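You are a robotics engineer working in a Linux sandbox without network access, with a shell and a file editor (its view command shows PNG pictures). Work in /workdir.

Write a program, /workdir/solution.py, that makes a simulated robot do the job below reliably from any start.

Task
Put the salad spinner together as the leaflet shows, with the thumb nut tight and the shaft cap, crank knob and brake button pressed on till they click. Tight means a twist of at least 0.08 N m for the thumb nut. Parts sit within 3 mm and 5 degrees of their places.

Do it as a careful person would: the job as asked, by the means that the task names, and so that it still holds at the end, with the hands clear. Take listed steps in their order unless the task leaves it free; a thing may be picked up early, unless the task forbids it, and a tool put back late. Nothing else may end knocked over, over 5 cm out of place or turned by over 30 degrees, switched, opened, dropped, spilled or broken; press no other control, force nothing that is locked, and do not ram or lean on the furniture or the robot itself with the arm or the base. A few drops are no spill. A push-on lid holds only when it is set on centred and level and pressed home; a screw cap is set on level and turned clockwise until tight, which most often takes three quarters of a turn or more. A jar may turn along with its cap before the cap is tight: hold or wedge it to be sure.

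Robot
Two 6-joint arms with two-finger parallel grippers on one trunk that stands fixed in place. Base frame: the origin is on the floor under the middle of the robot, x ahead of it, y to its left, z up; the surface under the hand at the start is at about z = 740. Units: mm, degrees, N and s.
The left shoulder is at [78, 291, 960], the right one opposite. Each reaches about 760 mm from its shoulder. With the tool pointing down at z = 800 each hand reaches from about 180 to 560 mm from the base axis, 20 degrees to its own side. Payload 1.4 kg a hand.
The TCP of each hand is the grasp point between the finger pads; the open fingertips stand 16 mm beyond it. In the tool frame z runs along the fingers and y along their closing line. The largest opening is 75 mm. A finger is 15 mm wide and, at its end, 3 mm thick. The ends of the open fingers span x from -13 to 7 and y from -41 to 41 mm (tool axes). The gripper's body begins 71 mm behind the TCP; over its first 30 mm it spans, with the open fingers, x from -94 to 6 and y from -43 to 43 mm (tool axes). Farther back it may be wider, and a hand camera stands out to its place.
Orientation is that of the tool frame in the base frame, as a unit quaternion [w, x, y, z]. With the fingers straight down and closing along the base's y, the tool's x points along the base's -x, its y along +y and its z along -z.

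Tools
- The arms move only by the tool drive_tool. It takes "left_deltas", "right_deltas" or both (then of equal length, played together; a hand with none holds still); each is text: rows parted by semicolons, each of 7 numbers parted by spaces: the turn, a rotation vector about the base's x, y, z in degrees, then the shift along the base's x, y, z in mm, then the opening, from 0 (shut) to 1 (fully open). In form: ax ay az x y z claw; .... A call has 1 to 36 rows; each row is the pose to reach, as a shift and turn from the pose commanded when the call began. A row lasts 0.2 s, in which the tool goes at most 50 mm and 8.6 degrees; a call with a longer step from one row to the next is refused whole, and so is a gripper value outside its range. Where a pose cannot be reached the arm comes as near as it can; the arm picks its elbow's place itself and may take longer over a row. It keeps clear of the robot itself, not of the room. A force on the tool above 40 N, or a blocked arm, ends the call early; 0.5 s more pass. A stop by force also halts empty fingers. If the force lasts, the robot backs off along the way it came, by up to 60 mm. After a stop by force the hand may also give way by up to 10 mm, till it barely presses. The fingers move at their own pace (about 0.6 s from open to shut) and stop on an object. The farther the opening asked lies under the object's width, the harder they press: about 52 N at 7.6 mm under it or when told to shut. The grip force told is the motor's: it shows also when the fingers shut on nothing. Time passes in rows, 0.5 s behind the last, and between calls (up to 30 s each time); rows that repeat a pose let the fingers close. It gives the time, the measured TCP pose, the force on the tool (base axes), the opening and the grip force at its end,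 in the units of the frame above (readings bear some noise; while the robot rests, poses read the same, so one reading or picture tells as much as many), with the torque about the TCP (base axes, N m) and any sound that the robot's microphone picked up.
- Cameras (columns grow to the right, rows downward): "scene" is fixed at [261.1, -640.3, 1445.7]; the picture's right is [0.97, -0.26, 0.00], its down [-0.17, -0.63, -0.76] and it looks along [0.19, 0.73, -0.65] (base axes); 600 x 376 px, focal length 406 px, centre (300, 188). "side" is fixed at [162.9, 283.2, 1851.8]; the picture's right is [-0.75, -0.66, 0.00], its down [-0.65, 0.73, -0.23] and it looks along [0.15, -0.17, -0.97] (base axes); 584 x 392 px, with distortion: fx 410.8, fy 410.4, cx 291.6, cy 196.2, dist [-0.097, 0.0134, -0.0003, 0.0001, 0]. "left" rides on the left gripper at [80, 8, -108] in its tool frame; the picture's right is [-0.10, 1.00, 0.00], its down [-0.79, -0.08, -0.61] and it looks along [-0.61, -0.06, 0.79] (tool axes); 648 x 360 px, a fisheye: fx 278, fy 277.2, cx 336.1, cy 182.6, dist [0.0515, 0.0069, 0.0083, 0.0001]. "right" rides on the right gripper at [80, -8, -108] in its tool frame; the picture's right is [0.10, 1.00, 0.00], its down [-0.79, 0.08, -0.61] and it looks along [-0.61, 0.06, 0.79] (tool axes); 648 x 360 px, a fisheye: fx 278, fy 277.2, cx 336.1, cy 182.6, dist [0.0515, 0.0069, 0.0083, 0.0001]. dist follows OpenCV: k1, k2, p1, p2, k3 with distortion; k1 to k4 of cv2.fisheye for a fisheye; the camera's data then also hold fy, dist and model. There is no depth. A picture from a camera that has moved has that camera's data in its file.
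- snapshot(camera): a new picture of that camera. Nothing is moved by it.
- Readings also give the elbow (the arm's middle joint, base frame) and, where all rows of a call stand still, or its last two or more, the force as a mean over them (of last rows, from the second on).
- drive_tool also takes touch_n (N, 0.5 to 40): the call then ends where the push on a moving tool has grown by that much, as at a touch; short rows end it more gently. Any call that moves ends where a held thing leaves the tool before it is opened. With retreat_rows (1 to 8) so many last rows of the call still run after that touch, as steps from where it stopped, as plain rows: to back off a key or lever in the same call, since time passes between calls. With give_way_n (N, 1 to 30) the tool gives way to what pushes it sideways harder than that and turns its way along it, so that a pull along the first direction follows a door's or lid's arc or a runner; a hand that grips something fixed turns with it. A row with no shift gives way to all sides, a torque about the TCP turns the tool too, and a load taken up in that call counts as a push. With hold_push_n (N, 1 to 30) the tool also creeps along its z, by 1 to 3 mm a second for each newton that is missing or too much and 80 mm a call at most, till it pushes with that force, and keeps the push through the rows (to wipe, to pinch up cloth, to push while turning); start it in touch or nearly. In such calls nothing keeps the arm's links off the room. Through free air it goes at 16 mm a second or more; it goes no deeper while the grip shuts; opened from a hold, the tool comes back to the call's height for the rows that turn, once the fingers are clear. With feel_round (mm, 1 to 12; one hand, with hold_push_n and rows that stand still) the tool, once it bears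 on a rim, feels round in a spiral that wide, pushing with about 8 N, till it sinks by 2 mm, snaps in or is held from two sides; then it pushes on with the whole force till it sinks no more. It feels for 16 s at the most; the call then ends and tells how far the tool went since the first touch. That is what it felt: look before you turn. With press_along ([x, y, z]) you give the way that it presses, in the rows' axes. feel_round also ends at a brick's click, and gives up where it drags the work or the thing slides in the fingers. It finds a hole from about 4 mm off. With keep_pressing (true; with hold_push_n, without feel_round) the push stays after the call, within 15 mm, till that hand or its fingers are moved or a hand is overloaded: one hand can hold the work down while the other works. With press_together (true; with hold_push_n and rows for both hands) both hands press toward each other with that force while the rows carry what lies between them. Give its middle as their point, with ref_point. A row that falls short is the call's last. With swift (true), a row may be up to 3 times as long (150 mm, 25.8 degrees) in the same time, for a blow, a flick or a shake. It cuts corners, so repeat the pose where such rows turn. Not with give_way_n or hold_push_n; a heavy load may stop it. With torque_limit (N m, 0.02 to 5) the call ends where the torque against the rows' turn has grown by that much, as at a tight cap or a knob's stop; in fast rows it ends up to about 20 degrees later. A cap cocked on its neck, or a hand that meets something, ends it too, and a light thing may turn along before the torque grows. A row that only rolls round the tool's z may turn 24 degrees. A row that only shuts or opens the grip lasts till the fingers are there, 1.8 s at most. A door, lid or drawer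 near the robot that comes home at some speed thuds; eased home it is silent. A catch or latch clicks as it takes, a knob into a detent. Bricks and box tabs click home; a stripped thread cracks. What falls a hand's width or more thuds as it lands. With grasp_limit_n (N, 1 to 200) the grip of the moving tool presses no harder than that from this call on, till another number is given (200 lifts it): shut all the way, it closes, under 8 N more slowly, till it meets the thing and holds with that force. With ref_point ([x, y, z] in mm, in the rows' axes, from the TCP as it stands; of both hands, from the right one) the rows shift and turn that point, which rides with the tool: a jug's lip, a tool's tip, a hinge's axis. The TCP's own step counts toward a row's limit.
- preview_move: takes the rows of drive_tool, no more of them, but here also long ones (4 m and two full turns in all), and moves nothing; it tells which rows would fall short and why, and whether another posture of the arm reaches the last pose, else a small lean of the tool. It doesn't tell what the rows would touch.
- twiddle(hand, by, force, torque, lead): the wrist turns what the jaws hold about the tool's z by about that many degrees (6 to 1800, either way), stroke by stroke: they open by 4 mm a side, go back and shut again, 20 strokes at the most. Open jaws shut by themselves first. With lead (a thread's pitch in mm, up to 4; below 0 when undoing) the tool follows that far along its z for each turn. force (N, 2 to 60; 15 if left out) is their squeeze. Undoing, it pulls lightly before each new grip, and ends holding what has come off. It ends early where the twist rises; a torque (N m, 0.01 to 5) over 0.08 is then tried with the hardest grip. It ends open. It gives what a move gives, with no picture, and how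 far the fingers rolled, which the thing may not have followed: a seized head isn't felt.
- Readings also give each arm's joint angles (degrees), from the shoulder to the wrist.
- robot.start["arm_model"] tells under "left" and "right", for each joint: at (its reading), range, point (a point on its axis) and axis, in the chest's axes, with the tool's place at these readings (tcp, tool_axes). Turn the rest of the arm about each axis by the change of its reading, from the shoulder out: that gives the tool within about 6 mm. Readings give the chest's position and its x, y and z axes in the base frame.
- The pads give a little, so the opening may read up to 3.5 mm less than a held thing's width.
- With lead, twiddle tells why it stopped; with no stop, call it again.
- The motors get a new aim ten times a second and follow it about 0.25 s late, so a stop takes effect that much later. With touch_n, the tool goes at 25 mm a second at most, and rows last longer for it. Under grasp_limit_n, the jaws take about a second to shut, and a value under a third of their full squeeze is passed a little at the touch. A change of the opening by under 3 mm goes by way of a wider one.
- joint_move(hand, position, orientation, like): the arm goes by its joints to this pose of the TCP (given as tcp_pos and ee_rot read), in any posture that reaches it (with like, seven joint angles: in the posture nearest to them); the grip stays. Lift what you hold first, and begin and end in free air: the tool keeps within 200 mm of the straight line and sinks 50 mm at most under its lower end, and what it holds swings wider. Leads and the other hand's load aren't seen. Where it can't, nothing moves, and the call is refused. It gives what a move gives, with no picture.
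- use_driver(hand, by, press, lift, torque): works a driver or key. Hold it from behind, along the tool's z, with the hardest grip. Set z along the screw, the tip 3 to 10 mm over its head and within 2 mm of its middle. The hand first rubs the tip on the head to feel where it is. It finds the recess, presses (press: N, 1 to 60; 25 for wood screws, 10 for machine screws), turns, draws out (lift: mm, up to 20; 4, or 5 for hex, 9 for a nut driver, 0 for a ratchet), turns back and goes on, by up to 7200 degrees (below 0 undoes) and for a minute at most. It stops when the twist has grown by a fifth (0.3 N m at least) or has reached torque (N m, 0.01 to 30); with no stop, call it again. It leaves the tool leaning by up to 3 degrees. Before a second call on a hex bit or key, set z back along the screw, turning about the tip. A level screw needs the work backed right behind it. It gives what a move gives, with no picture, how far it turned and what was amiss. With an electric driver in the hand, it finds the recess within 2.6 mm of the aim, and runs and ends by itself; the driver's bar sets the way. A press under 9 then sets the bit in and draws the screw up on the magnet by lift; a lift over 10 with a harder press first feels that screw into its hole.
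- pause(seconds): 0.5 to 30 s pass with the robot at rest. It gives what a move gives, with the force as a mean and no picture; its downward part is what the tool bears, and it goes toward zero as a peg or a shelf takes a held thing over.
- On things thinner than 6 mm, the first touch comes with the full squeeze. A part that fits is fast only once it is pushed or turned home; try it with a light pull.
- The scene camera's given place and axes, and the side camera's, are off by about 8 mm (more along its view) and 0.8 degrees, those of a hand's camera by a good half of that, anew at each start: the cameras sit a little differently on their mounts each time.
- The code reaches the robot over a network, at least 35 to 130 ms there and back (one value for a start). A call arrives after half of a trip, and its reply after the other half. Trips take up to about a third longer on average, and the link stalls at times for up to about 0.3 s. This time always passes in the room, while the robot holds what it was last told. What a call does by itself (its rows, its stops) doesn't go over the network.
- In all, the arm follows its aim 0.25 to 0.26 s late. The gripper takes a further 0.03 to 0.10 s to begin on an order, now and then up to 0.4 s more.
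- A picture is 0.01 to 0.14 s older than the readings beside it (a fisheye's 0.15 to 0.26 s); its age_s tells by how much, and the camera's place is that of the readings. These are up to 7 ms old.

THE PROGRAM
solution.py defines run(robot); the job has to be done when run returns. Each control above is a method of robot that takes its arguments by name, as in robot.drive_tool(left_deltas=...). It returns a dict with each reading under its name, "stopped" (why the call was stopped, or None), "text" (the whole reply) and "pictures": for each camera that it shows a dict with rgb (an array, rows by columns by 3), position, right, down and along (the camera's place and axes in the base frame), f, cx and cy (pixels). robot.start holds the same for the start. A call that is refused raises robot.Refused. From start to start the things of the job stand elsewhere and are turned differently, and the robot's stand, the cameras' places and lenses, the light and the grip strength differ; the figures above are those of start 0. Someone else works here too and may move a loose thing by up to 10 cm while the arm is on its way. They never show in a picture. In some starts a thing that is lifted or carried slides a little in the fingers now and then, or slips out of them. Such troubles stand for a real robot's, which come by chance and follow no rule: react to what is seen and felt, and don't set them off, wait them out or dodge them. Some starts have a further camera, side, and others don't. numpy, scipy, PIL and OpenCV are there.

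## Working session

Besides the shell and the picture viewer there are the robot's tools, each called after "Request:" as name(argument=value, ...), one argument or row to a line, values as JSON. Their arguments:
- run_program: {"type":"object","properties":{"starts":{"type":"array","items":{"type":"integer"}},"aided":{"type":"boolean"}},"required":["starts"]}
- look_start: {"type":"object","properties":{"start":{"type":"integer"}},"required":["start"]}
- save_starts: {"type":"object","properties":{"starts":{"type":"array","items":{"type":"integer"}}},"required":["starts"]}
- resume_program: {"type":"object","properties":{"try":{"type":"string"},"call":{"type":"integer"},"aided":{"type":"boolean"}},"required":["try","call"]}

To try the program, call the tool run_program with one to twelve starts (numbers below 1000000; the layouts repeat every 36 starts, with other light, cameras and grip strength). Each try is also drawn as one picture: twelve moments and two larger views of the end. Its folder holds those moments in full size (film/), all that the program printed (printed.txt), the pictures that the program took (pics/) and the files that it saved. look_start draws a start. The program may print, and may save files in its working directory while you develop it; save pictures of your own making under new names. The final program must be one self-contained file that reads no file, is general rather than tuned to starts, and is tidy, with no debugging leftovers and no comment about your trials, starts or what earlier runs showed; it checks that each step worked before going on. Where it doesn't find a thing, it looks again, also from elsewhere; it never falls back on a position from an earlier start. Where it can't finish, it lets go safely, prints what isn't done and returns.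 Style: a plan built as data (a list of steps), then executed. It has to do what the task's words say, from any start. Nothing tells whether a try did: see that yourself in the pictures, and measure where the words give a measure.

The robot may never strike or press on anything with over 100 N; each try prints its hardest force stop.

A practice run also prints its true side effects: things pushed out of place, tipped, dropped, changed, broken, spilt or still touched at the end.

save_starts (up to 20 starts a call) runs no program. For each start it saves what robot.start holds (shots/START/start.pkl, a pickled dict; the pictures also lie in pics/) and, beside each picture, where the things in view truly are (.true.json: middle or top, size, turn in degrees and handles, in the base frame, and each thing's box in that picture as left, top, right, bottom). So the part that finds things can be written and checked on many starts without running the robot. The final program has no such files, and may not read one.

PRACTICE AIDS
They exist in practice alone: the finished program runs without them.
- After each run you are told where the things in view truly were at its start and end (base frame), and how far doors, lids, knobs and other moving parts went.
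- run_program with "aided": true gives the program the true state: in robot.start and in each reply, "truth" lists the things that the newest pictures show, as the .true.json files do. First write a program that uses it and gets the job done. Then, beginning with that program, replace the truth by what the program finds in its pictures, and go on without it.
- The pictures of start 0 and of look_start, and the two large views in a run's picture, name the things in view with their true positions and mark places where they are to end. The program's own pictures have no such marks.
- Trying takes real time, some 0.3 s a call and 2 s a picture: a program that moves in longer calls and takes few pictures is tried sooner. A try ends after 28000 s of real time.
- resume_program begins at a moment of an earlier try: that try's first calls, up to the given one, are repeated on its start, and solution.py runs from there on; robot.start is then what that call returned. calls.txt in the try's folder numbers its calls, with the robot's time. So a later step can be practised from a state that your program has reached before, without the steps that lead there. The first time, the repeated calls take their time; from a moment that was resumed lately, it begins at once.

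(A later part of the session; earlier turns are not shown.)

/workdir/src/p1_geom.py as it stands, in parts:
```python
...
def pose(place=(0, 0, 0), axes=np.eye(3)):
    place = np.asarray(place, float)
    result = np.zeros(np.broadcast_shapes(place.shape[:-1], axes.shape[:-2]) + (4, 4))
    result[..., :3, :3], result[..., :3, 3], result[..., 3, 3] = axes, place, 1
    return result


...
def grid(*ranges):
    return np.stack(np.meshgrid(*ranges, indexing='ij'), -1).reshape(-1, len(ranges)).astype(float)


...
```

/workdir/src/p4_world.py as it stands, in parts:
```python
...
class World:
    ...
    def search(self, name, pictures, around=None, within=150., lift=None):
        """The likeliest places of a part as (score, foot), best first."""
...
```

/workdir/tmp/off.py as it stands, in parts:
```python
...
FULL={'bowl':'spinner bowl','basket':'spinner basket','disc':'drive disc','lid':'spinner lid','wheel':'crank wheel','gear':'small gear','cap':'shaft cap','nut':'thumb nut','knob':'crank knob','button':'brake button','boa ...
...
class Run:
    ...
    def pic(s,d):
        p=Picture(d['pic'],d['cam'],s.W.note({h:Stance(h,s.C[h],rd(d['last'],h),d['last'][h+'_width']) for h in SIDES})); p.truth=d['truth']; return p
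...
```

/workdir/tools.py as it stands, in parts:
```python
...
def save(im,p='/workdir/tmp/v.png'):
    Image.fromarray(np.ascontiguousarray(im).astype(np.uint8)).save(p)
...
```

```bash
cd /workdir && cat src/p3_vision.py src/p4_world.py
```

```text
# ---------------------------------------------------------------- pictures

WOOD = np.log([208., 156., 89.])


def ramp(value, low, high):
    return np.clip((value - low) / (high - low), 0, 1)


def likeness(colour, rgb):
    """How much each pixel looks like the named colour, from 0 to 1."""
    logs = np.log(rgb + 8) - WOOD
    warm, deep = logs[..., 0] - logs[..., 1], logs[..., 1] - logs[..., 2]
    bright, greenish = np.log(rgb.max(-1) + 8) - WOOD[0], deep / 2 - warm
    if colour == 'green':
        return ramp(-warm, .14, .3) * ramp(greenish, .15, .3)
    if colour == 'yellow':
        return ramp(deep, .2, .4) * ramp(greenish, .1, .25) * ramp(warm, -.38, -.24)
    if colour == 'red':
        return ramp(warm - deep, .25, .55) * ramp(warm, 0, .15)
    if colour == 'orange':
        return ramp(warm - .35 * deep, .07, .2) * ramp(deep - warm, -.5, -.3)
    if colour == 'tinted':
        return ramp(greenish, .04, .15)
    neutral = ramp(-abs(greenish), -.25, -.13)
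    if colour == 'black':
        return ramp(-bright - .8 * np.minimum(deep, 0), .7, 1.2) * neutral
    return ramp(-deep, .1, .3) * ramp(bright, -1., -.6) * neutral


def pixels(image, spots):
    flat = np.asarray(spots, np.float32).reshape(-1, 2)
    padded = np.resize(flat, (len(flat) // 512 + 1, 512, 2))
    values = cv2.remap(image, padded, None, cv2.INTER_LINEAR, borderMode=cv2.BORDER_REPLICATE)
    return values.reshape((-1,) + image.shape[2:])[:len(flat)].reshape(spots.shape[:-1] + image.shape[2:])


class Picture:
    """A hand camera's picture, with the stances of both arms when it was taken."""

    def __init__(self, data, side, stances):
        self.side, self.stances = side, stances
        self.rgb = cv2.GaussianBlur(data['rgb'].astype(np.float32), (0, 0), .6)
        self.focal, self.centre = np.array([data['f'], data['fy']]), np.array([data['cx'], data['cy']])
        self.angles = np.linspace(0, 1.7, 1000)
        self.radii = self.angles * np.polyval(np.r_[data['dist'][::-1], 1], self.angles ** 2)
        axes = Rotation.from_matrix(np.array([data['right'], data['down'], data['along']]).T).as_matrix()
        self.mount = inverse(stances[side].read) @ pose(data['position'], axes)

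    def project(self, points):
        off_axis = norm(points[..., :2]) + 1e-9
        radius = np.interp(np.arctan2(off_axis, points[..., 2]), self.angles, self.radii)
        return points[..., :2] * (radius / off_axis)[..., None] * self.focal + self.centre

    def rays(self, spots):
        flat = (spots - self.centre) / self.focal
        angle = np.interp(norm(flat), self.radii, self.angles)[..., None]
        return np.concatenate([unit(flat) * np.sin(angle), np.cos(angle)], -1)

    def contains(self, spots):
        size = np.array(self.rgb.shape[1::-1])
        return ((spots > 3) & (spots < size - 4)).all(-1) & (norm(spots - self.centre) < 1.17 * self.focal[0])

    def edges(self, spots, normals, colours, reach):
        """Along each normal, the offset of the edge that suits the colour best, and how well."""
        steps = np.arange(-reach - 3, reach + 3.01, .5)
        rgb = pixels(self.rgb, spots[:, None] + steps[:, None] * normals[:, None])
        logs = np.log(rgb + 12)
        tone = 2 * logs - 1.35 * logs.mean(-1, keepdims=True)
        slope = norm(np.gradient(tone, axis=1))
        suits = np.full((len(spots), len(steps) - 8), .5)
        for colour in set(colours) - {'any', 'pale', 'metal'}:
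            these = colours == colour
            if colour == 'light':
                level = logs[these].sum(-1)
                suits[these] = .6 * (level[:, 2:-6] > level[:, 6:-2])
            else:
                like = likeness(colour, rgb[these])
                suits[these] = .1 + .25 * like[:, :-8] + .65 * np.maximum(like[:, :-8] - like[:, 8:], 0)
        peak = (slope[:, 4:-4] >= slope[:, 3:-5]) & (slope[:, 4:-4] > slope[:, 5:-3])
        worth = peak * ramp(slope[:, 4:-4], .008, .06) * suits
        best = (worth * np.exp(-(steps[4:-4] / reach) ** 2)).argmax(1)
        rows = np.arange(len(spots))
        window = best[:, None] + np.arange(1, 8)
        steep = norm(np.gradient(rgb, axis=1))[rows[:, None], window]
        steep = np.maximum(steep - .5 * steep.max(1, keepdims=True), 0) + 1e-9
        return (steep * steps[window]).sum(1) / steep.sum(1), worth[rows, best]


# ---------------------------------------------------------------- what is believed

class Belief:
    """One Gaussian over all errors, in named blocks."""

    def __init__(self):
        self.mean, self.cov, self.at = np.zeros(0), np.zeros((0, 0)), {}

    def __getitem__(self, key):
        return self.mean[self.at[key]]

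    def copy(self):
        twin = Belief()
        twin.mean, twin.cov, twin.at = self.mean.copy(), self.cov.copy(), dict(self.at)
        return twin

    def reset(self, key, spread, mean=0.):
        if key not in self.at:
            self.at[key] = np.arange(len(spread)) + len(self.mean)
            self.mean, self.cov = np.pad(self.mean, (0, len(spread))), np.pad(self.cov, (0, len(spread)))
        at = self.at[key]
        self.mean[at], self.cov[at], self.cov[:, at] = mean, 0, 0
        self.loosen(key, spread)

    def loosen(self, key, spread):
        self.cov[self.at[key], self.at[key]] += np.square(spread)

    def follow(self, key, earlier, kept, spread):
        """A new block that keeps a share of an earlier one."""
        self.reset(key, np.sqrt(1 - kept ** 2) * spread)
        new, old = self.at[key], self.at[earlier]
        self.mean[new] = kept * self.mean[old]
        step = np.eye(len(self.mean))
        step[new, old] = kept
        self.cov = step @ self.cov @ step.T

    def drop(self, key):
        kept = np.setdiff1d(np.arange(len(self.mean)), self.at.pop(key))
        self.mean, self.cov = self.mean[kept], self.cov[np.ix_(kept, kept)]
        self.at = {k: np.searchsorted(kept, at) for k, at in self.at.items()}

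    def spread(self, key):
        return np.sqrt(np.abs(self.cov[self.at[key], self.at[key]]))


@dataclass
class Stance:
    """An arm's readings at one moment; stray names the error that belongs to just this posture."""
    side: str
    chain: Chain
    read: np.ndarray
    width: float
    load: float = 0.
    stray: tuple = None

    def __post_init__(self):
        self.joints = self.chain.joints(self.read)
        self.torques = self.chain.weight_torques(self.joints, self.load)

    def frame(self, belief):
        """The tool's true pose, and its twist for each entry of the belief."""
        side, slopes = self.side, np.zeros((6, len(belief.mean)))
        joints = self.joints + belief[side, 'zero'] + belief[side, 'sag'] * self.torques + belief[self.stray]
        twists = self.chain.twists(joints)[0]
        twists[:3] += np.cross(belief[side, 'base'], twists[3:].T).T
        slopes[:, belief.at[side, 'zero']] = slopes[:, belief.at[self.stray]] = twists
        slopes[:, belief.at[side, 'sag']] = twists * self.torques
        slopes[:3, belief.at[side, 'base']] = np.eye(3)
        return shifted(self.chain.tool(joints), belief[side, 'base']), slopes


@dataclass
class Body:
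    """Where a part is: rest is its pose on its carrier, which is None, a part or an arm."""
    carrier: str
    rest: np.ndarray


def nudge(error):
    return pose(error[:3], turn(error[3:]))


class Sight:
    """All known things as one picture's camera should see them, given a belief."""

    def __init__(self, picture, bodies, belief):
        self.picture, self.bodies, self.belief = picture, bodies, belief
        self.frames = {side: stance.frame(belief) for side, stance in picture.stances.items()}
        self.frames[None] = np.eye(4), np.zeros((6, len(belief.mean)))
        tool, slopes = self.frames[picture.side]
        self.camera = tool @ picture.mount @ nudge(belief[picture.side, 'mount'])
        self.camera_slopes = slopes.copy()
        self.camera_slopes[:, belief.at[picture.side, 'mount']] = motions(self.camera)
        self.eye, self.to_camera = self.camera[:3, 3], inverse(self.camera)
        self.shapes = {name: SHAPES[name] for name in bodies}
        for side, stance in picture.stances.items():
            tool, slopes = self.frames[side]
            self.shapes[side] = PALM
            for way, shape in FINGERS.items():
                self.shapes[side, way] = shape
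                self.frames[side, way] = tool @ pose(Y * way * stance.width / 2), slopes

    def frame(self, name):
        if name not in self.frames:
            body = self.bodies[name]
            carrier, slopes = self.frame(body.carrier)
            frame, slopes = carrier @ body.rest @ nudge(self.belief[name]), slopes.copy()
            slopes[:, self.belief.at[name]] = motions(frame)
            self.frames[name] = frame, slopes
        return self.frames[name]

    def project(self, points):
        return self.picture.project(carry(self.to_camera, points))

    def cast(self, spots, but=()):
        """Depth and colour of the nearest known thing behind each pixel."""
        rays = self.picture.rays(spots) @ self.camera[:3, :3].T
        depths, colours = np.full(len(rays), np.inf), np.full(len(rays), 'none', 'U8')
        for name, shape in self.shapes.items():
            frame = self.frame(name)[0]
            towards = carry(frame, shape.middle) - self.eye
            near = np.flatnonzero(norm(np.cross(rays, towards)) < shape.extent)
            if len(near) and name not in but:
                depth, colour = shape.hit((self.eye - frame[:3, 3]) @ frame[:3, :3], rays[near] @ frame[:3, :3])
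                nearer = depth < depths[near]
                depths[near[nearer]] = depth[nearer]
                colours[near[nearer]] = 'wood' if name == 'board' else colour[nearer]
        return depths, colours

    def outline(self, name):
        """The visible outline of a thing: points in its own frame, pixels, normals and colours."""
        shape, frame = self.shapes[name], self.frame(name)[0]
        points, tangents, one, other = shape.edges.transpose(1, 0, 2)
        towards = (self.eye - frame[:3, 3]) @ frame[:3, :3] - points
        front, back = (one * towards).sum(1) > 0, (other * towards).sum(1) > 0
        keep = np.flatnonzero(np.where(shape.is_mark, front, front != back))
        outward = np.where(shape.is_mark[:, None], other, one + other)
        spots, along, out = (self.project(carry(frame, points[keep] + .05 * step[keep]))
                             for step in (0 * points, tangents, outward))
        normals = unit((along - spots)[:, ::-1] * [1, -1])
        normals *= np.sign(((out - spots) * normals).sum(1))[:, None]
        clear = norm(towards[keep]) * .975 - 1
        beside, colour = self.cast(spots + 1.5 * normals)
        within = self.cast(spots - 1.5 * normals, but=[name])[0]
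        distinct = shape.is_mark[keep] | ((colour != shape.colours[keep]) & (colour != ''))
        seen = self.picture.contains(spots) & (np.minimum(beside, within) > clear) & distinct
        return points[keep][seen], spots[seen], normals[seen], shape.colours[keep][seen]

    def misfit(self, name, points, targets, normals):
        """Each outline point's distance from its edge in pixels, and its slope by the thing's twist."""
        points = carry(self.frame(name)[0], points)
        spots = self.project(points)
        slope = np.stack([((self.project(points + .05 * axis) - spots) * normals).sum(1) / .05
                          for axis in (X, Y, Z)], 1)
        return ((spots - targets) * normals).sum(1), np.c_[slope, np.cross(points, slope)]


@dataclass
class Fit:
    belief: Belief
    expected: dict = field(default_factory=dict)
    matched: dict = field(default_factory=dict)

    def share(self, name):
        """The share of a thing's outline that the pictures confirm."""
        return self.matched.get(name, 0) / (self.expected.get(name, 0) + 3)


FAINT = {'any': .5, 'pale': .6, 'metal': .3, 'light': .7}


def fit_outlines(pictures, bodies, prior, names, reaches, start=None):
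    """Moves the belief until the outlines of the named things lie on the pictures' edges."""
    belief = prior.copy()
    belief.mean = belief.mean if start is None else start.copy()
    for reach in reaches:
        fit, matches, sights = Fit(belief), [], [Sight(p, bodies, belief) for p in pictures]
        for (index, sight), name in product(enumerate(sights), names):
            if isinstance(name, tuple) and name[0] != sight.picture.side:
                continue
            points, spots, normals, colours = sight.outline(name)
            if len(points) >= 4:
                offsets, worth = sight.picture.edges(spots, normals, colours, reach)
                trust = np.array([FAINT.get(colour, 1.) for colour in colours])
                good = ramp(worth, .08, .3)
                matches.append((index, name, points, spots + offsets[:, None] * normals, normals, good * trust))
                fit.expected[name] = fit.expected.get(name, 0) + trust.sum()
                fit.matched[name] = fit.matched.get(name, 0) + (trust * good) @ np.exp(-(offsets / 1.1) ** 2)
        size = len(belief.mean)
        for again in range(2):
            sights = [Sight(p, bodies, belief) for p in pictures] if again else sights
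            curvature, pull = np.zeros((size, size)), np.zeros(size)
            for index, name, points, targets, normals, trust in matches:
                sight = sights[index]
                misses, slopes = sight.misfit(name, points, targets, normals)
                weights = trust / (1 + (misses / (.45 * reach)) ** 2) ** 2
                weights /= (.16 * reach) ** 2 * max(1, len(points) / 40)
                rows = np.c_[slopes, misses, np.ones(len(points))]
                sums = rows.T @ (rows * weights[:, None])
                sums -= np.outer(sums[7], sums[7]) / (sums[7, 7] + 1 / .2 ** 2)
                link = sight.frame(name)[1] - sight.camera_slopes
                curvature += link.T @ sums[:6, :6] @ link
                pull += link.T @ sums[:6, 6]
            belief.cov = np.linalg.solve(np.eye(size) + prior.cov @ curvature, prior.cov)
            belief.mean = prior.mean + belief.cov @ (curvature @ (belief.mean - prior.mean) - pull)
    belief.cov = (belief.cov + belief.cov.T) / 2
    return fit


# ---------------------------------------------------------------- finding things

SIDES = ('left', 'right')
STRAY = np.array([.14, .09, .09, .1, .1, .1])
COLOUR = {'bowl': 'tinted', 'basket': 'green', 'disc': 'yellow', 'lid': 'white', 'wheel': 'red', 'gear': 'red',
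          'cap': 'green', 'nut': 'black', 'knob': 'white', 'button': 'orange'}
LARGE = ('lid', 'disc', 'basket', 'bowl')
SMALL = ('wheel', 'gear', 'cap', 'nut', 'knob', 'button')
CELL = 3.
# For the search from above: the height of the part's mark, and (inner radius, outer radius, weight) of rings.
PATTERN = {
    'lid': (11, [(0, 88, 1), (102, 118, -1)]), 'disc': (10, [(0, 72, 1), (88, 104, -1)]),
    'basket': (45, [(0, 65, 1), (105, 125, -1)]), 'bowl': (1, [(57, 74, 1), (25, 48, -.6), (88, 100, -.4)]),
    'wheel': (10, [(0, 27, 1), (43, 52, -1)]), 'gear': (8, [(0, 11, 1), (22, 30, -1)]),
    'cap': (9, [(0, 8, 1), (19, 26, -1)]), 'nut': (9, [(0, 10, 1), (20, 27, -1)]),
    'knob': (31, [(0, 7, 1), (15, 22, -1)]), 'button': (8, [(0, 10, 1), (21, 28, -1)])}


def window(inner, outer):
    half = int(outer / CELL) + 1
    distance = CELL * np.hypot(*np.ogrid[-half:half + 1, -half:half + 1])
    inside = ((distance >= inner) & (distance <= outer)).astype(np.float32)
    return inside / inside.sum()


class World:
    """Where the parts are and how the arms' readings err."""

    def __init__(self):
        self.belief, self.bodies, self.stances = Belief(), {}, {}
        self.count = 0
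        for side in SIDES:
            self.belief.reset((side, 'mount'), [3, 3, 5.5, .35, .35, .35])
            self.belief.reset((side, 'zero'), np.full(6, 1.8))
            self.belief.reset((side, 'base'), np.full(3, 6.))
            self.belief.reset((side, 'sag'), [0, .03, .04, .3, .35, .3], [0, .055, .02, .5, .7, .5])

    def note(self, stances):
        """Takes note of the arms' postures for a picture."""
        for side, stance in stances.items():
            earlier = self.stances.get(side)
            way = 1e3 if earlier is None else norm(stance.joints - earlier.joints)
            if way < .15:
                stance.stray = earlier.stray
            else:
                self.count += 1
                stance.stray = 'stray', self.count
                if earlier is None:
                    self.belief.reset(stance.stray, STRAY)
                else:
                    self.belief.follow(stance.stray, earlier.stray, .93 * math.exp(-way / 25), STRAY)
            self.stances[side] = stance
        return dict(self.stances)

    def accept(self, fit):
        """Takes a fit over; the pictures behind it are then used up."""
        self.belief = fit.belief
        for name, body in self.bodies.items():
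            body.rest = body.rest @ nudge(self.belief[name])
            self.belief.mean[self.belief.at[name]] = 0
        current = [stance.stray for stance in self.stances.values()]
        for key in [k for k in self.belief.at if k[0] == 'stray' and k not in current]:
            self.belief.drop(key)

    def put(self, name, rest, spread, carrier=None):
        self.bodies[name] = Body(carrier, rest)
        self.belief.reset(name, spread)

    def sight(self, picture, belief=None):
        return Sight(picture, self.bodies, belief or self.belief)

    def fit(self, pictures, names, reaches=(4, 2.5, 1.5, 1.5)):
        return fit_outlines(pictures, self.bodies, self.belief, names, reaches)

    def overhead(self, pictures, colour, xs, ys, heights, but):
        """For each picture, a colour's map on a level surface, and where nothing known hides it."""
        cells = grid(xs, ys)
        points = np.c_[cells, heights(cells)]
        for picture in pictures:
            sight = self.sight(picture)
            coarse = grid(range(0, picture.rgb.shape[0], 4), range(0, picture.rgb.shape[1], 4))[:, ::-1]
            depths = sight.cast(coarse, but)[0].reshape(-(-picture.rgb.shape[0] // 4), -1)
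            depths = cv2.erode(np.minimum(depths, 5e3).astype(np.float32), np.ones((3, 3)))
            spots, away = sight.project(points), norm(points - sight.eye)
            seen = picture.contains(spots) & (pixels(depths, spots / 4) > away - 3)
            sharpness = np.clip((sight.eye[2] - points[:, 2]) / away * (400 / away) ** 2, 0, 2)
            like = pixels(likeness(colour, picture.rgb).astype(np.float32), spots)
            yield [a.reshape(len(xs), -1).astype(np.float32) for a in (like * seen, seen, sharpness)]

    def ground(self, places):
        """The height of the board or the table at these places."""
        if 'board' not in self.bodies:
            return np.full(places.shape[:-1], BOARD_TOP)
        x, y = np.moveaxis(places[..., :2] - self.bodies['board'].rest[:2, 3], -1, 0)
        return np.where((x > BOARD_FRONT) & (abs(y) < BOARD_SIDE), BOARD_TOP, TABLE_TOP)

    def search(self, name, pictures, around=None, within=150., lift=None):
        """The likeliest places of a part as (score, foot), best first."""
        lift = PATTERN[name][0] if lift is None else lift
        low, high = np.array([150., -640]), np.array([780., 680])
        if 'board' in self.bodies:
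            board = self.bodies['board'].rest[:2, 3]
            low, high = board + [TABLE_FRONT - 5, -600], board + [190, 600]
        if around is not None:
            low, high = np.maximum(low, around[:2] - within), np.minimum(high, around[:2] + within)
        border = PATTERN[name][1][-1][1]
        xs, ys = (np.arange(a - border, b + border, CELL) for a, b in zip(low, high))
        total, weights = 0, .3
        for like, seen, sharpness in self.overhead(pictures, COLOUR[name], xs, ys,
                                                   lambda cells: self.ground(cells) + lift, [name, 'board']):
            score, covered = 0, 1
            for inner, outer, weight in PATTERN[name][1]:
                area = cv2.filter2D(seen, -1, window(inner, outer))
                score = score + weight * cv2.filter2D(like, -1, window(inner, outer)) / np.maximum(area, .02)
                covered = covered * ramp(area, *((.3, .9) if weight > 0 else (0, .3)))
            total, weights = total + score * covered * sharpness, weights + covered * sharpness
        score, cells = (total / weights).ravel(), grid(xs, ys)
        score[((cells < low) | (cells > high)).any(1)] = 0
        found = []
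        for _ in range(3):
            best = cells[score.argmax()]
            found.append((score.max(), np.r_[best, self.ground(best)]))
            score[norm(cells - best) < border] = 0
        return found

    def amount(self, pictures, colour, points, but, belief=None):
        """The mean likeness at points (any shape, the last but one axis is averaged) where they are in view."""
        total, count = 0, 1e-6
        for picture in pictures:
            sight = self.sight(picture, belief)
            flat = points.reshape(-1, 3)
            spots = sight.project(flat)
            seen = picture.contains(spots) & (sight.cast(spots, but)[0] > norm(flat - sight.eye) - 3)
            like = likeness(colour, pixels(picture.rgb, spots))
            total = total + (like * seen).reshape(points.shape[:-1]).sum(-1)
            count = count + seen.reshape(points.shape[:-1]).sum(-1)
        return total / count

    def find_handle(self, pictures, frame):
        """The lid's pose with the turn that its green handle shows."""
        yaws = np.arange(0, 360, 3)
        patch = grid((-6, 0, 6), range(-30, 31, 10), (26, 33)) + [*HANDLE, 0]
        options = frame @ pose(axes=about(Z, yaws))
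        green = self.amount(pictures, 'green', carry(options, patch), ['lid'])
        return options[(green + np.roll(green, 3) + np.roll(green, -3)).argmax()]

    def find_mount(self, picture):
        """A first guess of how the camera sits, from the outlines of the fingers."""
        sight, key = self.sight(picture), (picture.side, 'mount')
        steps = grid(np.arange(-9, 9.1, .75), np.arange(-9, 9.1, .75), np.arange(-15, 15.1, 1.5))
        dark, score = np.log(picture.rgb.max(-1) + 8), 0
        for way in FINGERS:
            points, _, normals, _ = sight.outline((picture.side, way))
            points = carry(sight.to_camera @ sight.frame((picture.side, way))[0], points)
            spots = picture.project(points - steps[:, None])
            step = pixels(dark, spots + 1.5 * normals) - pixels(dark, spots - 1.5 * normals)
            score = score + np.clip(step, -.5, .5).sum(1)
        return key, steps, score

    def find_board(self, pictures):
        """The board's place from its front and side edges, near the bowl that stands on it."""
        guess = self.bodies['bowl'].rest[:3, 3] * [1, 1, 0] + [-45, 0, BOARD_TOP]
        self.put('board', pose(guess), [3, 3, 0, 0, 0, .2])
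        points, _, _, outward = SHAPES['board'].edges[SHAPES['board'].colours == 'light'].transpose(1, 0, 2)
        steps = np.arange(-120, 120, 1.5)
        for axis in (X, Y):
            edge, score = abs(outward @ axis) > .5, 0
            for picture in pictures:
                sight = self.sight(picture)
                trial = points[edge] + guess + steps[:, None, None] * axis
                spots = [sight.project(trial + way * outward[edge]) for way in (-2, 2)]
                inside, outside = (np.log(pixels(picture.rgb, s)[..., 2] + 8) for s in spots)
                score = score + (np.clip(inside - outside, -.3, .3) * picture.contains(spots[0])).sum(1)
            guess = guess + axis * steps[(score * np.exp(-(steps / 150) ** 2)).argmax()]
        self.put('board', pose(guess), [3, 3, 0, 0, 0, .2])

    def calibrate(self, pictures):
        """Finds the large parts in pictures from many postures, and with them the arms' errors."""
        fingers = list(product(SIDES, FINGERS))
        for side in SIDES:
            guesses = [self.find_mount(p) for p in pictures if p.side == side]
            key, steps, _ = guesses[0]
            self.belief.mean[self.belief.at[key][:3]] = steps[sum(score for _, _, score in guesses).argmax()]
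        for name in LARGE:
            score, foot = self.search(name, pictures)[0]
            if score < .15:
                raise Trouble(f'the {name} is not to be seen')
            lean = 5 if name in ('lid', 'disc') else 0
            self.put(name, pose(foot), [15, 15, lean + .2, lean + .1, lean + .1, 8 * (name == 'lid')])
        self.bodies['lid'].rest = self.find_handle(pictures, self.bodies['lid'].rest)
        prior = self.belief
        self.belief = self.fit(pictures, fingers, (2.5, 1.5)).belief
        self.belief = self.fit(pictures, LARGE, (24, 20, 16, 12, 8, 6, 4, 3)).belief
        lid = self.sight(pictures[0]).frame('lid')[0]
        self.bodies['lid'].rest = self.find_handle(pictures, lid) @ inverse(nudge(self.belief['lid']))
        self.find_board(pictures)
        prior.reset('board', self.belief.spread('board'))
        fit = fit_outlines(pictures, self.bodies, prior, fingers + ['board', *LARGE], (4, 3, 2, 1.5, 1.5),
                           self.belief.mean)
        if min(fit.share(name) for name in LARGE) < .25:
            raise Trouble('the pictures do not agree')
        self.accept(fit)
        return fit
```

```bash
cd /workdir && cat tmp/off.py tmp/t_cal.py tools.py src/base0.py src/e4.py src/e14.py && cat shots/0/pics/000_scene.true.json | head -c 2500; ls shots/0 shots/0/pics
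```

```text
import glob,pickle,sys,time
for f in sorted(glob.glob('/workdir/src/p[1-4]*.py')): exec(compile(open(f).read(),f,'exec'))
from tools import up,save; import tools
np.set_printoptions(precision=2,suppress=True,linewidth=200)
FULL={'bowl':'spinner bowl','basket':'spinner basket','disc':'drive disc','lid':'spinner lid','wheel':'crank wheel','gear':'small gear','cap':'shaft cap','nut':'thumb nut','knob':'crank knob','button':'brake button','board':'spinner board'}
def rd(r,h):
    w,x,y,z=r[h+'_ee_rot']; return pose(r[h+'_tcp_pos'],Rotation.from_quat([x,y,z,w]).as_matrix())
class Run:
    def __init__(s,run):
        s.st=pickle.load(open(run+'/start.pkl','rb')); s.C={h:Chain(s.st['arm_model'][h],s.st['chest position']) for h in SIDES}
        s.D=[pickle.load(open(f,'rb')) for f in sorted(glob.glob(run+'/s[0-9]*.pkl'))]; s.W=World()
    def pic(s,d):
        p=Picture(d['pic'],d['cam'],s.W.note({h:Stance(h,s.C[h],rd(d['last'],h),d['last'][h+'_width']) for h in SIDES})); p.truth=d['truth']; return p
def overlay(W,p,belief=None,names=None,k=1,crop=None):
    S=W.sight(p,belief); im=(255*(up(p.rgb,k).clip(0,255)/255)**.8).astype(np.uint8)
    for n in names or list(W.bodies)+[(p.side,1),(p.side,-1)]:
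        P,uv,nm,c=S.outline(n)
        if not len(P): continue
        off,w=p.edges(uv,nm,c,1.5)
        for (u,v),o,ww in zip(uv,off,w): cv2.circle(im,(int(((u+.5)*k-.5)*16),int(((v+.5)*k-.5)*16)),14,(0,255,255) if ww>.15 and abs(o)<.8 else (255,0,255),-1,cv2.LINE_AA,4)
    return im if crop is None else im[crop[1]*k:crop[3]*k,crop[0]*k:crop[2]*k]
def centre(T,n): return carry(T,Z*SHAPES[n].height/2)
exec(open('tmp/off.py').read())
for run in sorted(glob.glob('runs/020_*')):
    R=Run(run); W=R.W; P=[R.pic(d) for d in R.D if d['tag']=='survey']; t=time.time(); T=P[5].truth
    try: f=W.calibrate(P)
    except Trouble as e: print(run,e); continue
    print(run[-2:],'%.1fs'%(time.time()-t),*['%s %s %.2f'%(n,(centre(W.bodies[n].rest,n)-T[FULL[n]]['centre']).round(1),f.share(n)) for n in LARGE],'board',W.bodies['board'].rest[:2,3]-T[FULL['board']]['centre'][:2],round(f.share('board'),2),round(f.share(('left',1)),2),'yaw %.1f'%wrapped(heading(W.bodies['lid'].rest[:3,0])-T[FULL['lid']]['yaw']))
import pickle, json, numpy as np, cv2
from PIL import Image
def load(s):
    return pickle.load(open(f'/workdir/shots/{s}/start.pkl','rb'))
def truth(s):
    t={}
    import glob
    for f in glob.glob(f'/workdir/shots/{s}/pics/*.true.json'):
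        for th in json.load(open(f))['things']:
            t[th['name']]=th
    return t
def up(im,k):
    return cv2.resize(im,None,fx=k,fy=k,interpolation=cv2.INTER_CUBIC)
def save(im,p='/workdir/tmp/v.png'):
    Image.fromarray(np.ascontiguousarray(im).astype(np.uint8)).save(p)
def grid(ims,cols):
    h=max(i.shape[0] for i in ims); w=max(i.shape[1] for i in ims)
    rows=(len(ims)+cols-1)//cols
    g=np.zeros((rows*h,cols*w,3),np.uint8)
    for k,i in enumerate(ims):
        g[k//cols*h:k//cols*h+i.shape[0],k%cols*w:k%cols*w+i.shape[1]]=i
    return g
import math, pickle, sys, os, time
import numpy as np
import cv2
from scipy.spatial.transform import Rotation as Rot

def rotv(v):
    return Rot.from_rotvec(np.radians(np.asarray(v, float))).as_matrix()
def vrot(R):
    return np.degrees(Rot.from_matrix(R).as_rotvec())
def quat(q):
    return Rot.from_quat([q[1], q[2], q[3], q[0]]).as_matrix()
def toolR(yaw, pitch):
    return rotv([0, 0, yaw]) @ rotv([0, -pitch, 0]) @ np.diag([-1., 1, -1])

class Kin:
    def __init__(s, m, chest):
        k = [0, 1, 3, 4, 5, 6]
        s.q0 = np.array(m['at'])[k]; s.rng = np.array(m['range'])[k]
        s.pt = np.array(m['point'])[k] + chest
        s.ax = np.array(m['axis'])[k]; s.ax /= np.linalg.norm(s.ax, axis=1)[:, None]
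        s.p0 = np.array(m['tcp']) + chest
        u, _, vt = np.linalg.svd(np.array(m['tool_axes']).T); s.R0 = u @ vt
    def fk(s, q, jac=False):
        R = np.eye(3); t = np.zeros(3); A = []; P = []
        for i in range(6):
            A.append(R @ s.ax[i]); P.append(R @ s.pt[i] + t)
            Ri = cv2.Rodrigues(s.ax[i] * math.radians(q[i] - s.q0[i]))[0]
            t = t + R @ (s.pt[i] - Ri @ s.pt[i]); R = R @ Ri
        p = R @ s.p0 + t; R = R @ s.R0
        if not jac: return p, R
        A = np.array(A); P = np.array(P)
        return p, R, np.vstack([np.cross(A, p - P).T * math.pi / 180, A.T]), P
    def ik(s, p, R, q=None):
        if q is None:
            q = np.array([0, 20, 80, 70, 90, 0.]); d = p - s.pt[0]
            q[0] = math.degrees(math.atan2(d[1], d[0])) * s.ax[0][2]
        q = np.array(q, float)
        for it in range(60):
            p1, R1, J, _ = s.fk(q, True)
            e = np.r_[p - p1, 3 * vrot(R @ R1.T)]; J[3:] *= 3
            if np.linalg.norm(e) < .05: break
            dq = np.linalg.solve(J.T @ J + .05 * np.eye(6), J.T @ e)
            dq *= min(1, 20 / np.abs(dq).max())
            q = np.clip(q + dq, s.rng[:, 0], s.rng[:, 1])
        return q, np.linalg.norm(e)

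class Dev:
    def __init__(s, robot):
        s.r = robot; s.last = robot.start; s.n = 0; s.open = {'left': 1., 'right': 1.}; s.log = []
        s.truth = {t['name']: t for t in robot.start.get('truth', [])}
    def pose(s, h):
        return np.array(s.last[h + '_tcp_pos']), quat(s.last[h + '_ee_rot'])
    def call(s, name, **kw):
        r = getattr(s.r, name)(**kw)
        if 'left_tcp_pos' in r: s.last = r
        for t in r.get('truth', []): s.truth[t['name']] = t
        s.log.append((name, kw, {k: v for k, v in r.items() if k != 'pictures'}))
        return r
    def rows(s, h, rows, **kw):
        return s.call('drive_tool', **{h + '_deltas': ';'.join(' '.join('%.3f' % x for x in r) for r in rows)}, **kw)
    def rel(s, h, dp, dr=(0, 0, 0), op=None, step=35, hold=0, **kw):
        if op is not None: s.open[h] = op
        dp = np.array(dp, float); dr = np.array(dr, float)
        n = max(1, math.ceil(max(np.linalg.norm(dp) / step, np.linalg.norm(dr) / 7)))
        rows = [np.r_[dr * k / n, dp * k / n, s.open[h]] for k in range(1, n + 1)]
        return s.rows(h, rows + rows[-1:] * hold, **kw)
    def goto(s, h, p, R, op=None, it=1, **kw):
        for i in range(it):
            p0, R0 = s.pose(h)
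            r = s.rel(h, p - p0, vrot(R @ R0.T), op, **kw)
        return r
    def snap(s, cam, tag=''):
        r = s.call('snapshot', camera=cam)
        d = dict(pic=r['pictures'][cam], last={k: v for k, v in s.last.items() if k != 'pictures'}, truth=dict(s.truth), cam=cam, tag=tag)
        pickle.dump(d, open('s%03d_%s_%s.pkl' % (s.n, cam, tag), 'wb')); s.n += 1
        return d
    def done(s):
        pickle.dump(s.log, open('log.pkl', 'wb'))
CAL = pickle.load(open('/workdir/tmp/cal.pkl', 'rb'))
class X(Dev):
    def __init__(s, robot, start=0):
        super().__init__(robot)
        st = pickle.load(open('/workdir/shots/%d/start.pkl' % start, 'rb'))
        s.K = {h: Kin(st['arm_model'][h], np.array(st['chest position'])) for h in ('left', 'right')}
        s.x = {h: CAL[start, h] for h in s.K}
        s.open = {h: (robot.start[h + '_width'] / 75 if robot.start[h + '_grip_force'] < 3 else 0) for h in s.K}
    def q(s, h): return np.array(s.last[h + '_joint angles'])[IDX]
    def tp(s, h): return true_tool(s.K[h], s.x[h], s.q(h), *s.pose(h))
    def reading(s, h, p, R):
        K = s.K[h]; pr, Rr = np.array(p, float), R; q = None
        for i in range(3):
            q, e = K.ik(pr, Rr, q); p1, R1 = true_tool(K, s.x[h], q, pr, Rr); pr = pr + p - p1; Rr = R @ R1.T @ Rr
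        if e > .5 or q[2] < 25: print('reach!', h, np.round(p), e, q.round())
        return pr, Rr, q
    def jm(s, h, p, R, op=None, it=0):
        if op is not None: s.open[h] = min(op, 1)
        K = s.K[h]; q0 = s.q(h); q1 = s.reading(h, p, R)[2]; p0, R0 = K.fk(q0)
        for n in range(2, 37):
            P = [K.fk(q0 + (q1 - q0) * (1 - math.cos(math.pi * k / n)) / 2) for k in range(n + 1)]
            if all(np.linalg.norm(a[0] - b[0]) < 46 and np.linalg.norm(vrot(a[1] @ b[1].T)) < 8.2 for a, b in zip(P, P[1:])): break
        r = s.rows(h, [np.r_[vrot(b @ R0.T), a - p0, s.open[h]] for a, b in P[1:]])
        if r['stopped']: print('STOP', r['stopped'])
        if it: s.lin(h, p, R, it=it)
    def lin(s, h, p, R, op=None, it=1, **kw):
        for i in range(it):
            p0, R0 = s.tp(h)
            if i and np.linalg.norm(p - p0) < .6: break
            r = s.rel(h, p - p0, vrot(R @ R0.T), op, **kw)
            if r['stopped']: print('STOP', r['stopped']); break
        return r
    def T(s, n):
        t = s.truth[n]; return np.r_[t['centre'][:2], t['foot_top_z'][0]]
    def say(s, h, tag, *names):
        r = s.last; p, R = s.tp(h)
        extra = [l for l in r['text'].split('\n') if not l.startswith(('time', 'left_', 'right_', 'chest', 'left joints', 'right joints'))]
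        print(tag, 'call', len(s.log), p.round(1), 'F', r[h + '_contact_force'], 'T', r[h + '_torque'], 'w', r[h + '_width'], r[h + '_grip_force'], extra,
              *[(n.split()[-1], s.truth[n]['centre'], s.truth[n]['yaw'], s.truth[n]['tilt']) for n in names])
    def pick(s, h, c, R, g=(0, 0, 8), op=.6, force=30, lift=100, snap=True):
        p = c - R @ np.array(g, float); p0, R0 = s.tp(h)
        if p0[2] < 880: s.lin(h, np.r_[p0[:2], 890], R0)
        s.jm(h, np.r_[p[:2], 890], R, op); s.lin(h, p + [0, 0, 25], R, it=2); s.lin(h, p, R, it=3)
        if snap: s.snap(h, 'pre')
        s.rel(h, [0, 0, 0], op=0, grasp_limit_n=force); s.say(h, 'shut')
        s.rel(h, [0, 0, lift], step=25)
        if snap: s.snap(h, 'held')
    def put(s, h, name, c, Rt, g, over=25, touch=6, clear=45, other=None, release=.5, extra=6):
        p = c - Rt @ np.array(g, float); p0, R0 = s.tp(h)
        s.lin(h, np.r_[p0[:2], max(p0[2], p[2] + clear)], R0)
        s.jm(h, np.r_[p[:2], p[2] + clear], Rt, it=2)
        s.lin(h, p + [0, 0, over], Rt, it=4); s.snap(h, 'over'); s.say(h, 'over', name)
        if other: s.snap(other, 'other')
        s.rel(h, [0, 0, -over - extra], step=3, touch_n=touch); s.say(h, 'down', name)
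        s.snap(h, 'down')
        if release:
            s.rel(h, [0, 0, 0], op=release); s.say(h, 'open', name)
            s.rel(h, [0, 0, 50]); s.snap(h, 'after'); s.say(h, 'after', name)
def ev(a): return np.array([math.cos(math.radians(a)), math.sin(math.radians(a)), 0])
PRE = np.array([.9, 1.3, 1.3, 1.1, 1., 1.])
def fine(s, h, p, R, tol=.6, it=6, log=None):
    K = s.K[h]
    for i in range(it):
        p0, R0 = s.tp(h); q0 = s.q(h); pa, Ra, J, _ = K.fk(q0, True)
        e = p - p0
        if log is not None and i: log.append(e.round(1))
        if i and np.linalg.norm(e[:2]) < tol and abs(e[2]) < 2: break
        q1 = K.ik(pa + e * (.7 if i else 1), R @ R0.T @ Ra, q0)[0]; J = K.fk(q1, True)[2]
        dn = np.linalg.solve(J, [0, 0, -1, 0, 0, 0]); sg = np.where(dn > -.002, 1, -1)
        for lift in range(6, 40, 2):
            back = sg * np.maximum(PRE, abs(dn) * lift)
            if (J @ -back)[2] > 5: break
        Q = [q0 + (q1 - back - q0) * k for k in (.5, 1, 1)] + [q1 - back * k for k in (.7, .45, .25, .1, .02, 0, 0)]
        s.rows(h, [np.r_[vrot(b @ Ra.T), a - pa, s.open[h]] for a, b in map(K.fk, Q)])
X.fine = fine
def wxyz(R): x, y, z, w = Rot.from_matrix(R).as_quat(); return [w, x, y, z]
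def sync(s, h, d=(0, 0, 0)):
    p, R = s.pose(h); return s.call('joint_move', hand=h, position=list(p + d), orientation=wxyz(R))
X.sync = sync
def jmove(D, K, h, p, R):
    q0 = np.array(D.last[h + '_joint angles'])[[0, 1, 3, 4, 5, 6]]
    q1, e = K.ik(np.array(p, float), R)
    if e > 1 or q1[2] < 20: return False
    p0, R0 = K.fk(q0)
    for n in range(2, 35):
        P = [K.fk(q0 + (q1 - q0) * (1 - math.cos(math.pi * k / n)) / 2) for k in range(n + 1)]
        if all(np.linalg.norm(a[0] - b[0]) < 44 and np.linalg.norm(vrot(a[1] @ b[1].T)) < 8 for a, b in zip(P, P[1:])): break
    rows = [np.r_[vrot(b @ R0.T), a - p0, 1] for a, b in P[1:]]
    r = D.rows(h, rows + rows[-1:] * 2)
    if r['stopped']: print(r['stopped'])
    return True

def run(robot):
    D = Dev(robot); chest = np.array(robot.start['chest position'])
    K = {h: Kin(robot.start['arm_model'][h], chest) for h in ('left', 'right')}
    pickle.dump(dict(robot.start), open('start.pkl', 'wb'))
    park = {'left': (np.array([200, 520, 1000.]), toolR(50, 0)), 'right': (np.array([200, -520, 1000.]), toolR(-50, 0))}
    jmove(D, K['right'], 'right', *park['right'])
    for h, sg in (('left', 1), ('right', -1)):
        for x, y, z, yaw, pitch in ((240, 470, 960, 15, -20), (240, 270, 960, -10, -20), (240, 90, 950, -35, -15), (380, 120, 980, 25, 5), (400, 380, 980, -40, -5), (480, 250, 940, -15, 25)):
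            if jmove(D, K[h], h, (x, sg * y, z), toolR(sg * yaw, pitch)): D.snap(h, 'survey')
            else: print('no', x, y, z)
        for n in ('small gear', 'crank wheel', 'shaft cap', 'thumb nut', 'crank knob', 'brake button', 'drive disc', 'spinner lid', 'spinner basket'):
            if n not in D.truth: print('unseen', n); continue
            c = np.array(D.truth[n]['centre'])
            if (c[1] > 0) != (sg > 0): continue
            d = c[:2] - [60, sg * 300]; yaw = math.degrees(math.atan2(d[1], d[0])); odd = D.truth[n]['tilt'] > 25
            big = n in ('drive disc', 'spinner lid', 'spinner basket')
            for dy, pitch in ((0, 10),) + (() if big else ((50, -15),)) + (((-60, 15), (80, 15)) if odd else ()):
                for extra in range(0, 50, 10):
                    R = toolR(yaw + dy, pitch + extra); p = c + [0, 0, 85 if big else 65]
                    if K[h].ik(p, R)[1] < .5 and K[h].ik(p, R)[0][2] > 25: break
                p0 = D.pose(h)[0]
                if np.linalg.norm((p - p0)[:2]) > 30:
                    if p0[2] < 900: D.rel(h, [0, 0, 905 - p0[2]])
                    jmove(D, K[h], h, np.r_[p[:2], 905], R)
                if jmove(D, K[h], h, p, R): D.snap(h, n.split()[-1])
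        D.rel(h, [0, 0, 90]); jmove(D, K[h], h, *park[h])
    D.done()
{"time_s": 0.0, "things": [{"name": "spinner basket", "centre": [507.0, 367.0, 790.0], "size": [159.0, 159.0, 76.0], "yaw": -90.0, "tilt": 0, "foot_top_z": [752.0, 828.0], "box": [301, 108, 327, 148]}, {"name": "drive disc", "centre": [327.0, 518.0, 773.0], "size": [158.0, 158.0, 42.0], "yaw": -177.0, "tilt": 0, "foot_top_z": [752.0, 794.0], "box": [211, 110, 260, 135]}, {"name": "spinner lid", "centre": [482.0, -200.0, 773.0], "size": [188.0, 188.0, 43.0], "yaw": -83.0, "tilt": 0, "foot_top_z": [752.0, 795.0], "box": [311, 254, 405, 336]}, {"name": "small gear", "centre": [296.0, 314.0, 758.0], "size": [29.0, 28.0, 12.0], "yaw": 37.0, "tilt": 0, "foot_top_z": [752.0, 764.0], "box": [229, 155, 239, 164]}, {"name": "crank wheel", "centre": [285.0, 71.0, 764.0], "size": [69.0, 69.0, 24.0], "yaw": 42.0, "tilt": 0, "foot_top_z": [752.0, 776.0], "box": [228, 206, 257, 230]}, {"name": "shaft cap", "centre": [381.0, -3.0, 760.0], "size": [20.0, 20.0, 16.0], "yaw": 55.0, "tilt": 0, "foot_top_z": [752.0, 768.0], "box": [283, 226, 292, 237]}, {"name": "thumb nut", "centre": [287.0, -163.0, 760.0], "size": [24.0, 24.0, 16.0], "yaw": 10.0, "tilt": 0, "foot_top_z": [752.0, 768.0], "box": [254, 290, 266, 304]}, {"name": "crank knob", "centre": [477.0, -69.0, 768.0], "size": [18.0, 18.0, 32.0], "yaw": 129.0, "tilt": 0, "foot_top_z": [752.0, 784.0], "box": [331, 235, 340, 249]}, {"name": "brake button", "centre": [526.0, -7.0, 759.0], "size": [26.0, 26.0, 14.0], "yaw": -41.0, "tilt": 0, "foot_top_z": [752.0, 766.0], "box": [341, 216, 352, 227]}, {"name": "spinner bowl", "centre": [492.0, 162.0, 799.0], "size": [177.0, 177.0, 95.0], "yaw": -90.0, "tilt": 0, "foot_top_z": [752.0, 847.0], "box": [287, 135, 349, 200]}, {"name":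 "spinner board", "centre": [447.0, 162.0, 759.0], "size": [860.0, 330.0, 38.0], "yaw": -90.0, "tilt": 0, "foot_top_z": [740.0, 778.0], "box": [224, 107, 433, 349]}]}shots/0:
pics
start.pkl

shots/0/pics:
000_left.json
000_left.png
000_left.true.json
000_right.json
000_right.png
000_right.true.json
000_scene.json
000_scene.png
000_scene.true.json
000_side.json
000_side.png
000_side.true.json
```

View /workdir/start0/pics/000_scene.png

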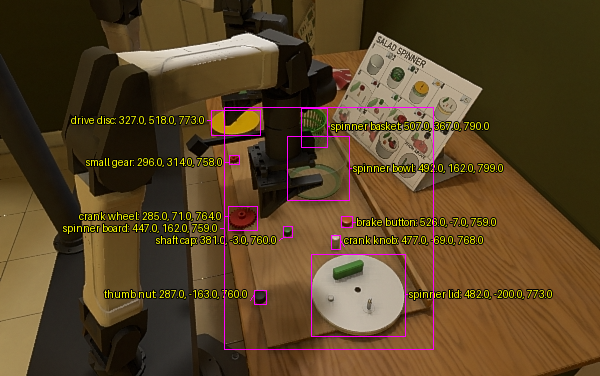

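```bash
cd /workdir && cat > tmp/t_b.py <<'E'
exec(open('tmp/off.py').read())
for run in sorted(glob.glob('runs/020_*')):
    R=Run(run); W=R.W; P=[R.pic(d) for d in R.D if d['tag']=='survey']; T=P[5].truth
    out=[]
    for name in LARGE:
        f=W.search(name,P); out.append((name,[round(float(s),2) for s,_ in f],(f[0][1][:2]-T[FULL[name]]['centre'][:2]).round()))
        W.put(name,pose(f[0][1]),[1]*6)
    print(run[-2:],len(P),out, T['spinner bowl']['centre'])
save(tools.grid([p.rgb for p in P][:12],3))
E
python3 tmp/t_b.py
```

```text
38 12 [('lid', [0.63, 0.32, 0.27], array([ 7., -1.])), ('disc', [0.76, 0.2, 0.03], array([-6., -1.])), ('basket', [0.79, 0.43, 0.1], array([-8., -1.])), ('bowl', [0.57, 0.1, 0.1], array([-7.,  4.]))] [492.0, 12.0, 799.0]
39 12 [('lid', [0.68, 0.36, 0.32], array([-5., -4.])), ('disc', [0.79, 0.22, 0.05], array([-3.,  2.])), ('basket', [0.8, 0.45, 0.11], array([-5.,  5.])), ('bowl', [0.42, 0.12, 0.12], array([-19.,   7.]))] [492.0, 12.0, 799.0]
40 12 [('lid', [0.76, 0.32, 0.21], array([-18.,   3.])), ('disc', [0.74, 0.15, 0.09], array([-3., -1.])), ('basket', [0.79, 0.43, 0.16], array([10., -4.])), ('bowl', [0.47, 0.17, 0.15], array([ 2., -2.]))] [492.0, 12.0, 799.0]
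46 12 [('lid', [0.67, 0.32, 0.18], array([  2., -15.])), ('disc', [0.66, 0.2, 0.07], array([33.,  4.])), ('basket', [0.65, 0.41, 0.15], array([ 14., -18.])), ('bowl', [0.38, 0.13, 0.12], array([  6., -10.]))] [542.0, 62.0, 799.0]
47 12 [('lid', [0.68, 0.21, 0.2], array([-12.,  -2.])), ('disc', [0.73, 0.19, 0.12], array([-12.,  -6.])), ('basket', [0.78, 0.34, 0.11], array([-16.,   7.])), ('bowl', [0.38, 0.14, 0.12], array([-24.,  12.]))] [542.0, 112.0, 799.0]
56 12 [('lid', [0.61, 0.2, 0.19], array([20.,  8.])), ('disc', [0.64, 0.15, 0.09], array([-10.,  21.])), ('basket', [0.73, 0.42, 0.12], array([ 8., 14.])), ('bowl', [0.2, 0.11, 0.11], array([18., 22.]))] [542.0, 12.0, 799.0]
64 12 [('lid', [0.62, 0.18, 0.17], array([ 1., 13.])), ('disc', [0.64, 0.17, 0.08], array([-14.,  -7.])), ('basket', [0.68, 0.43, 0.13], array([-3.,  8.])), ('bowl', [0.29, 0.13, 0.09], array([-8.,  4.]))] [592.0, 12.0, 799.0]
68 12 [('lid', [0.51, 0.15, 0.09], array([4., 5.])), ('disc', [0.73, 0.16, 0.08], array([7., 1.])), ('basket', [0.62, 0.51, 0.13], array([-2.,  0.])), ('bowl', [0.18, 0.13, 0.12], array([-19.,   8.]))] [642.0, 62.0, 799.0]
```

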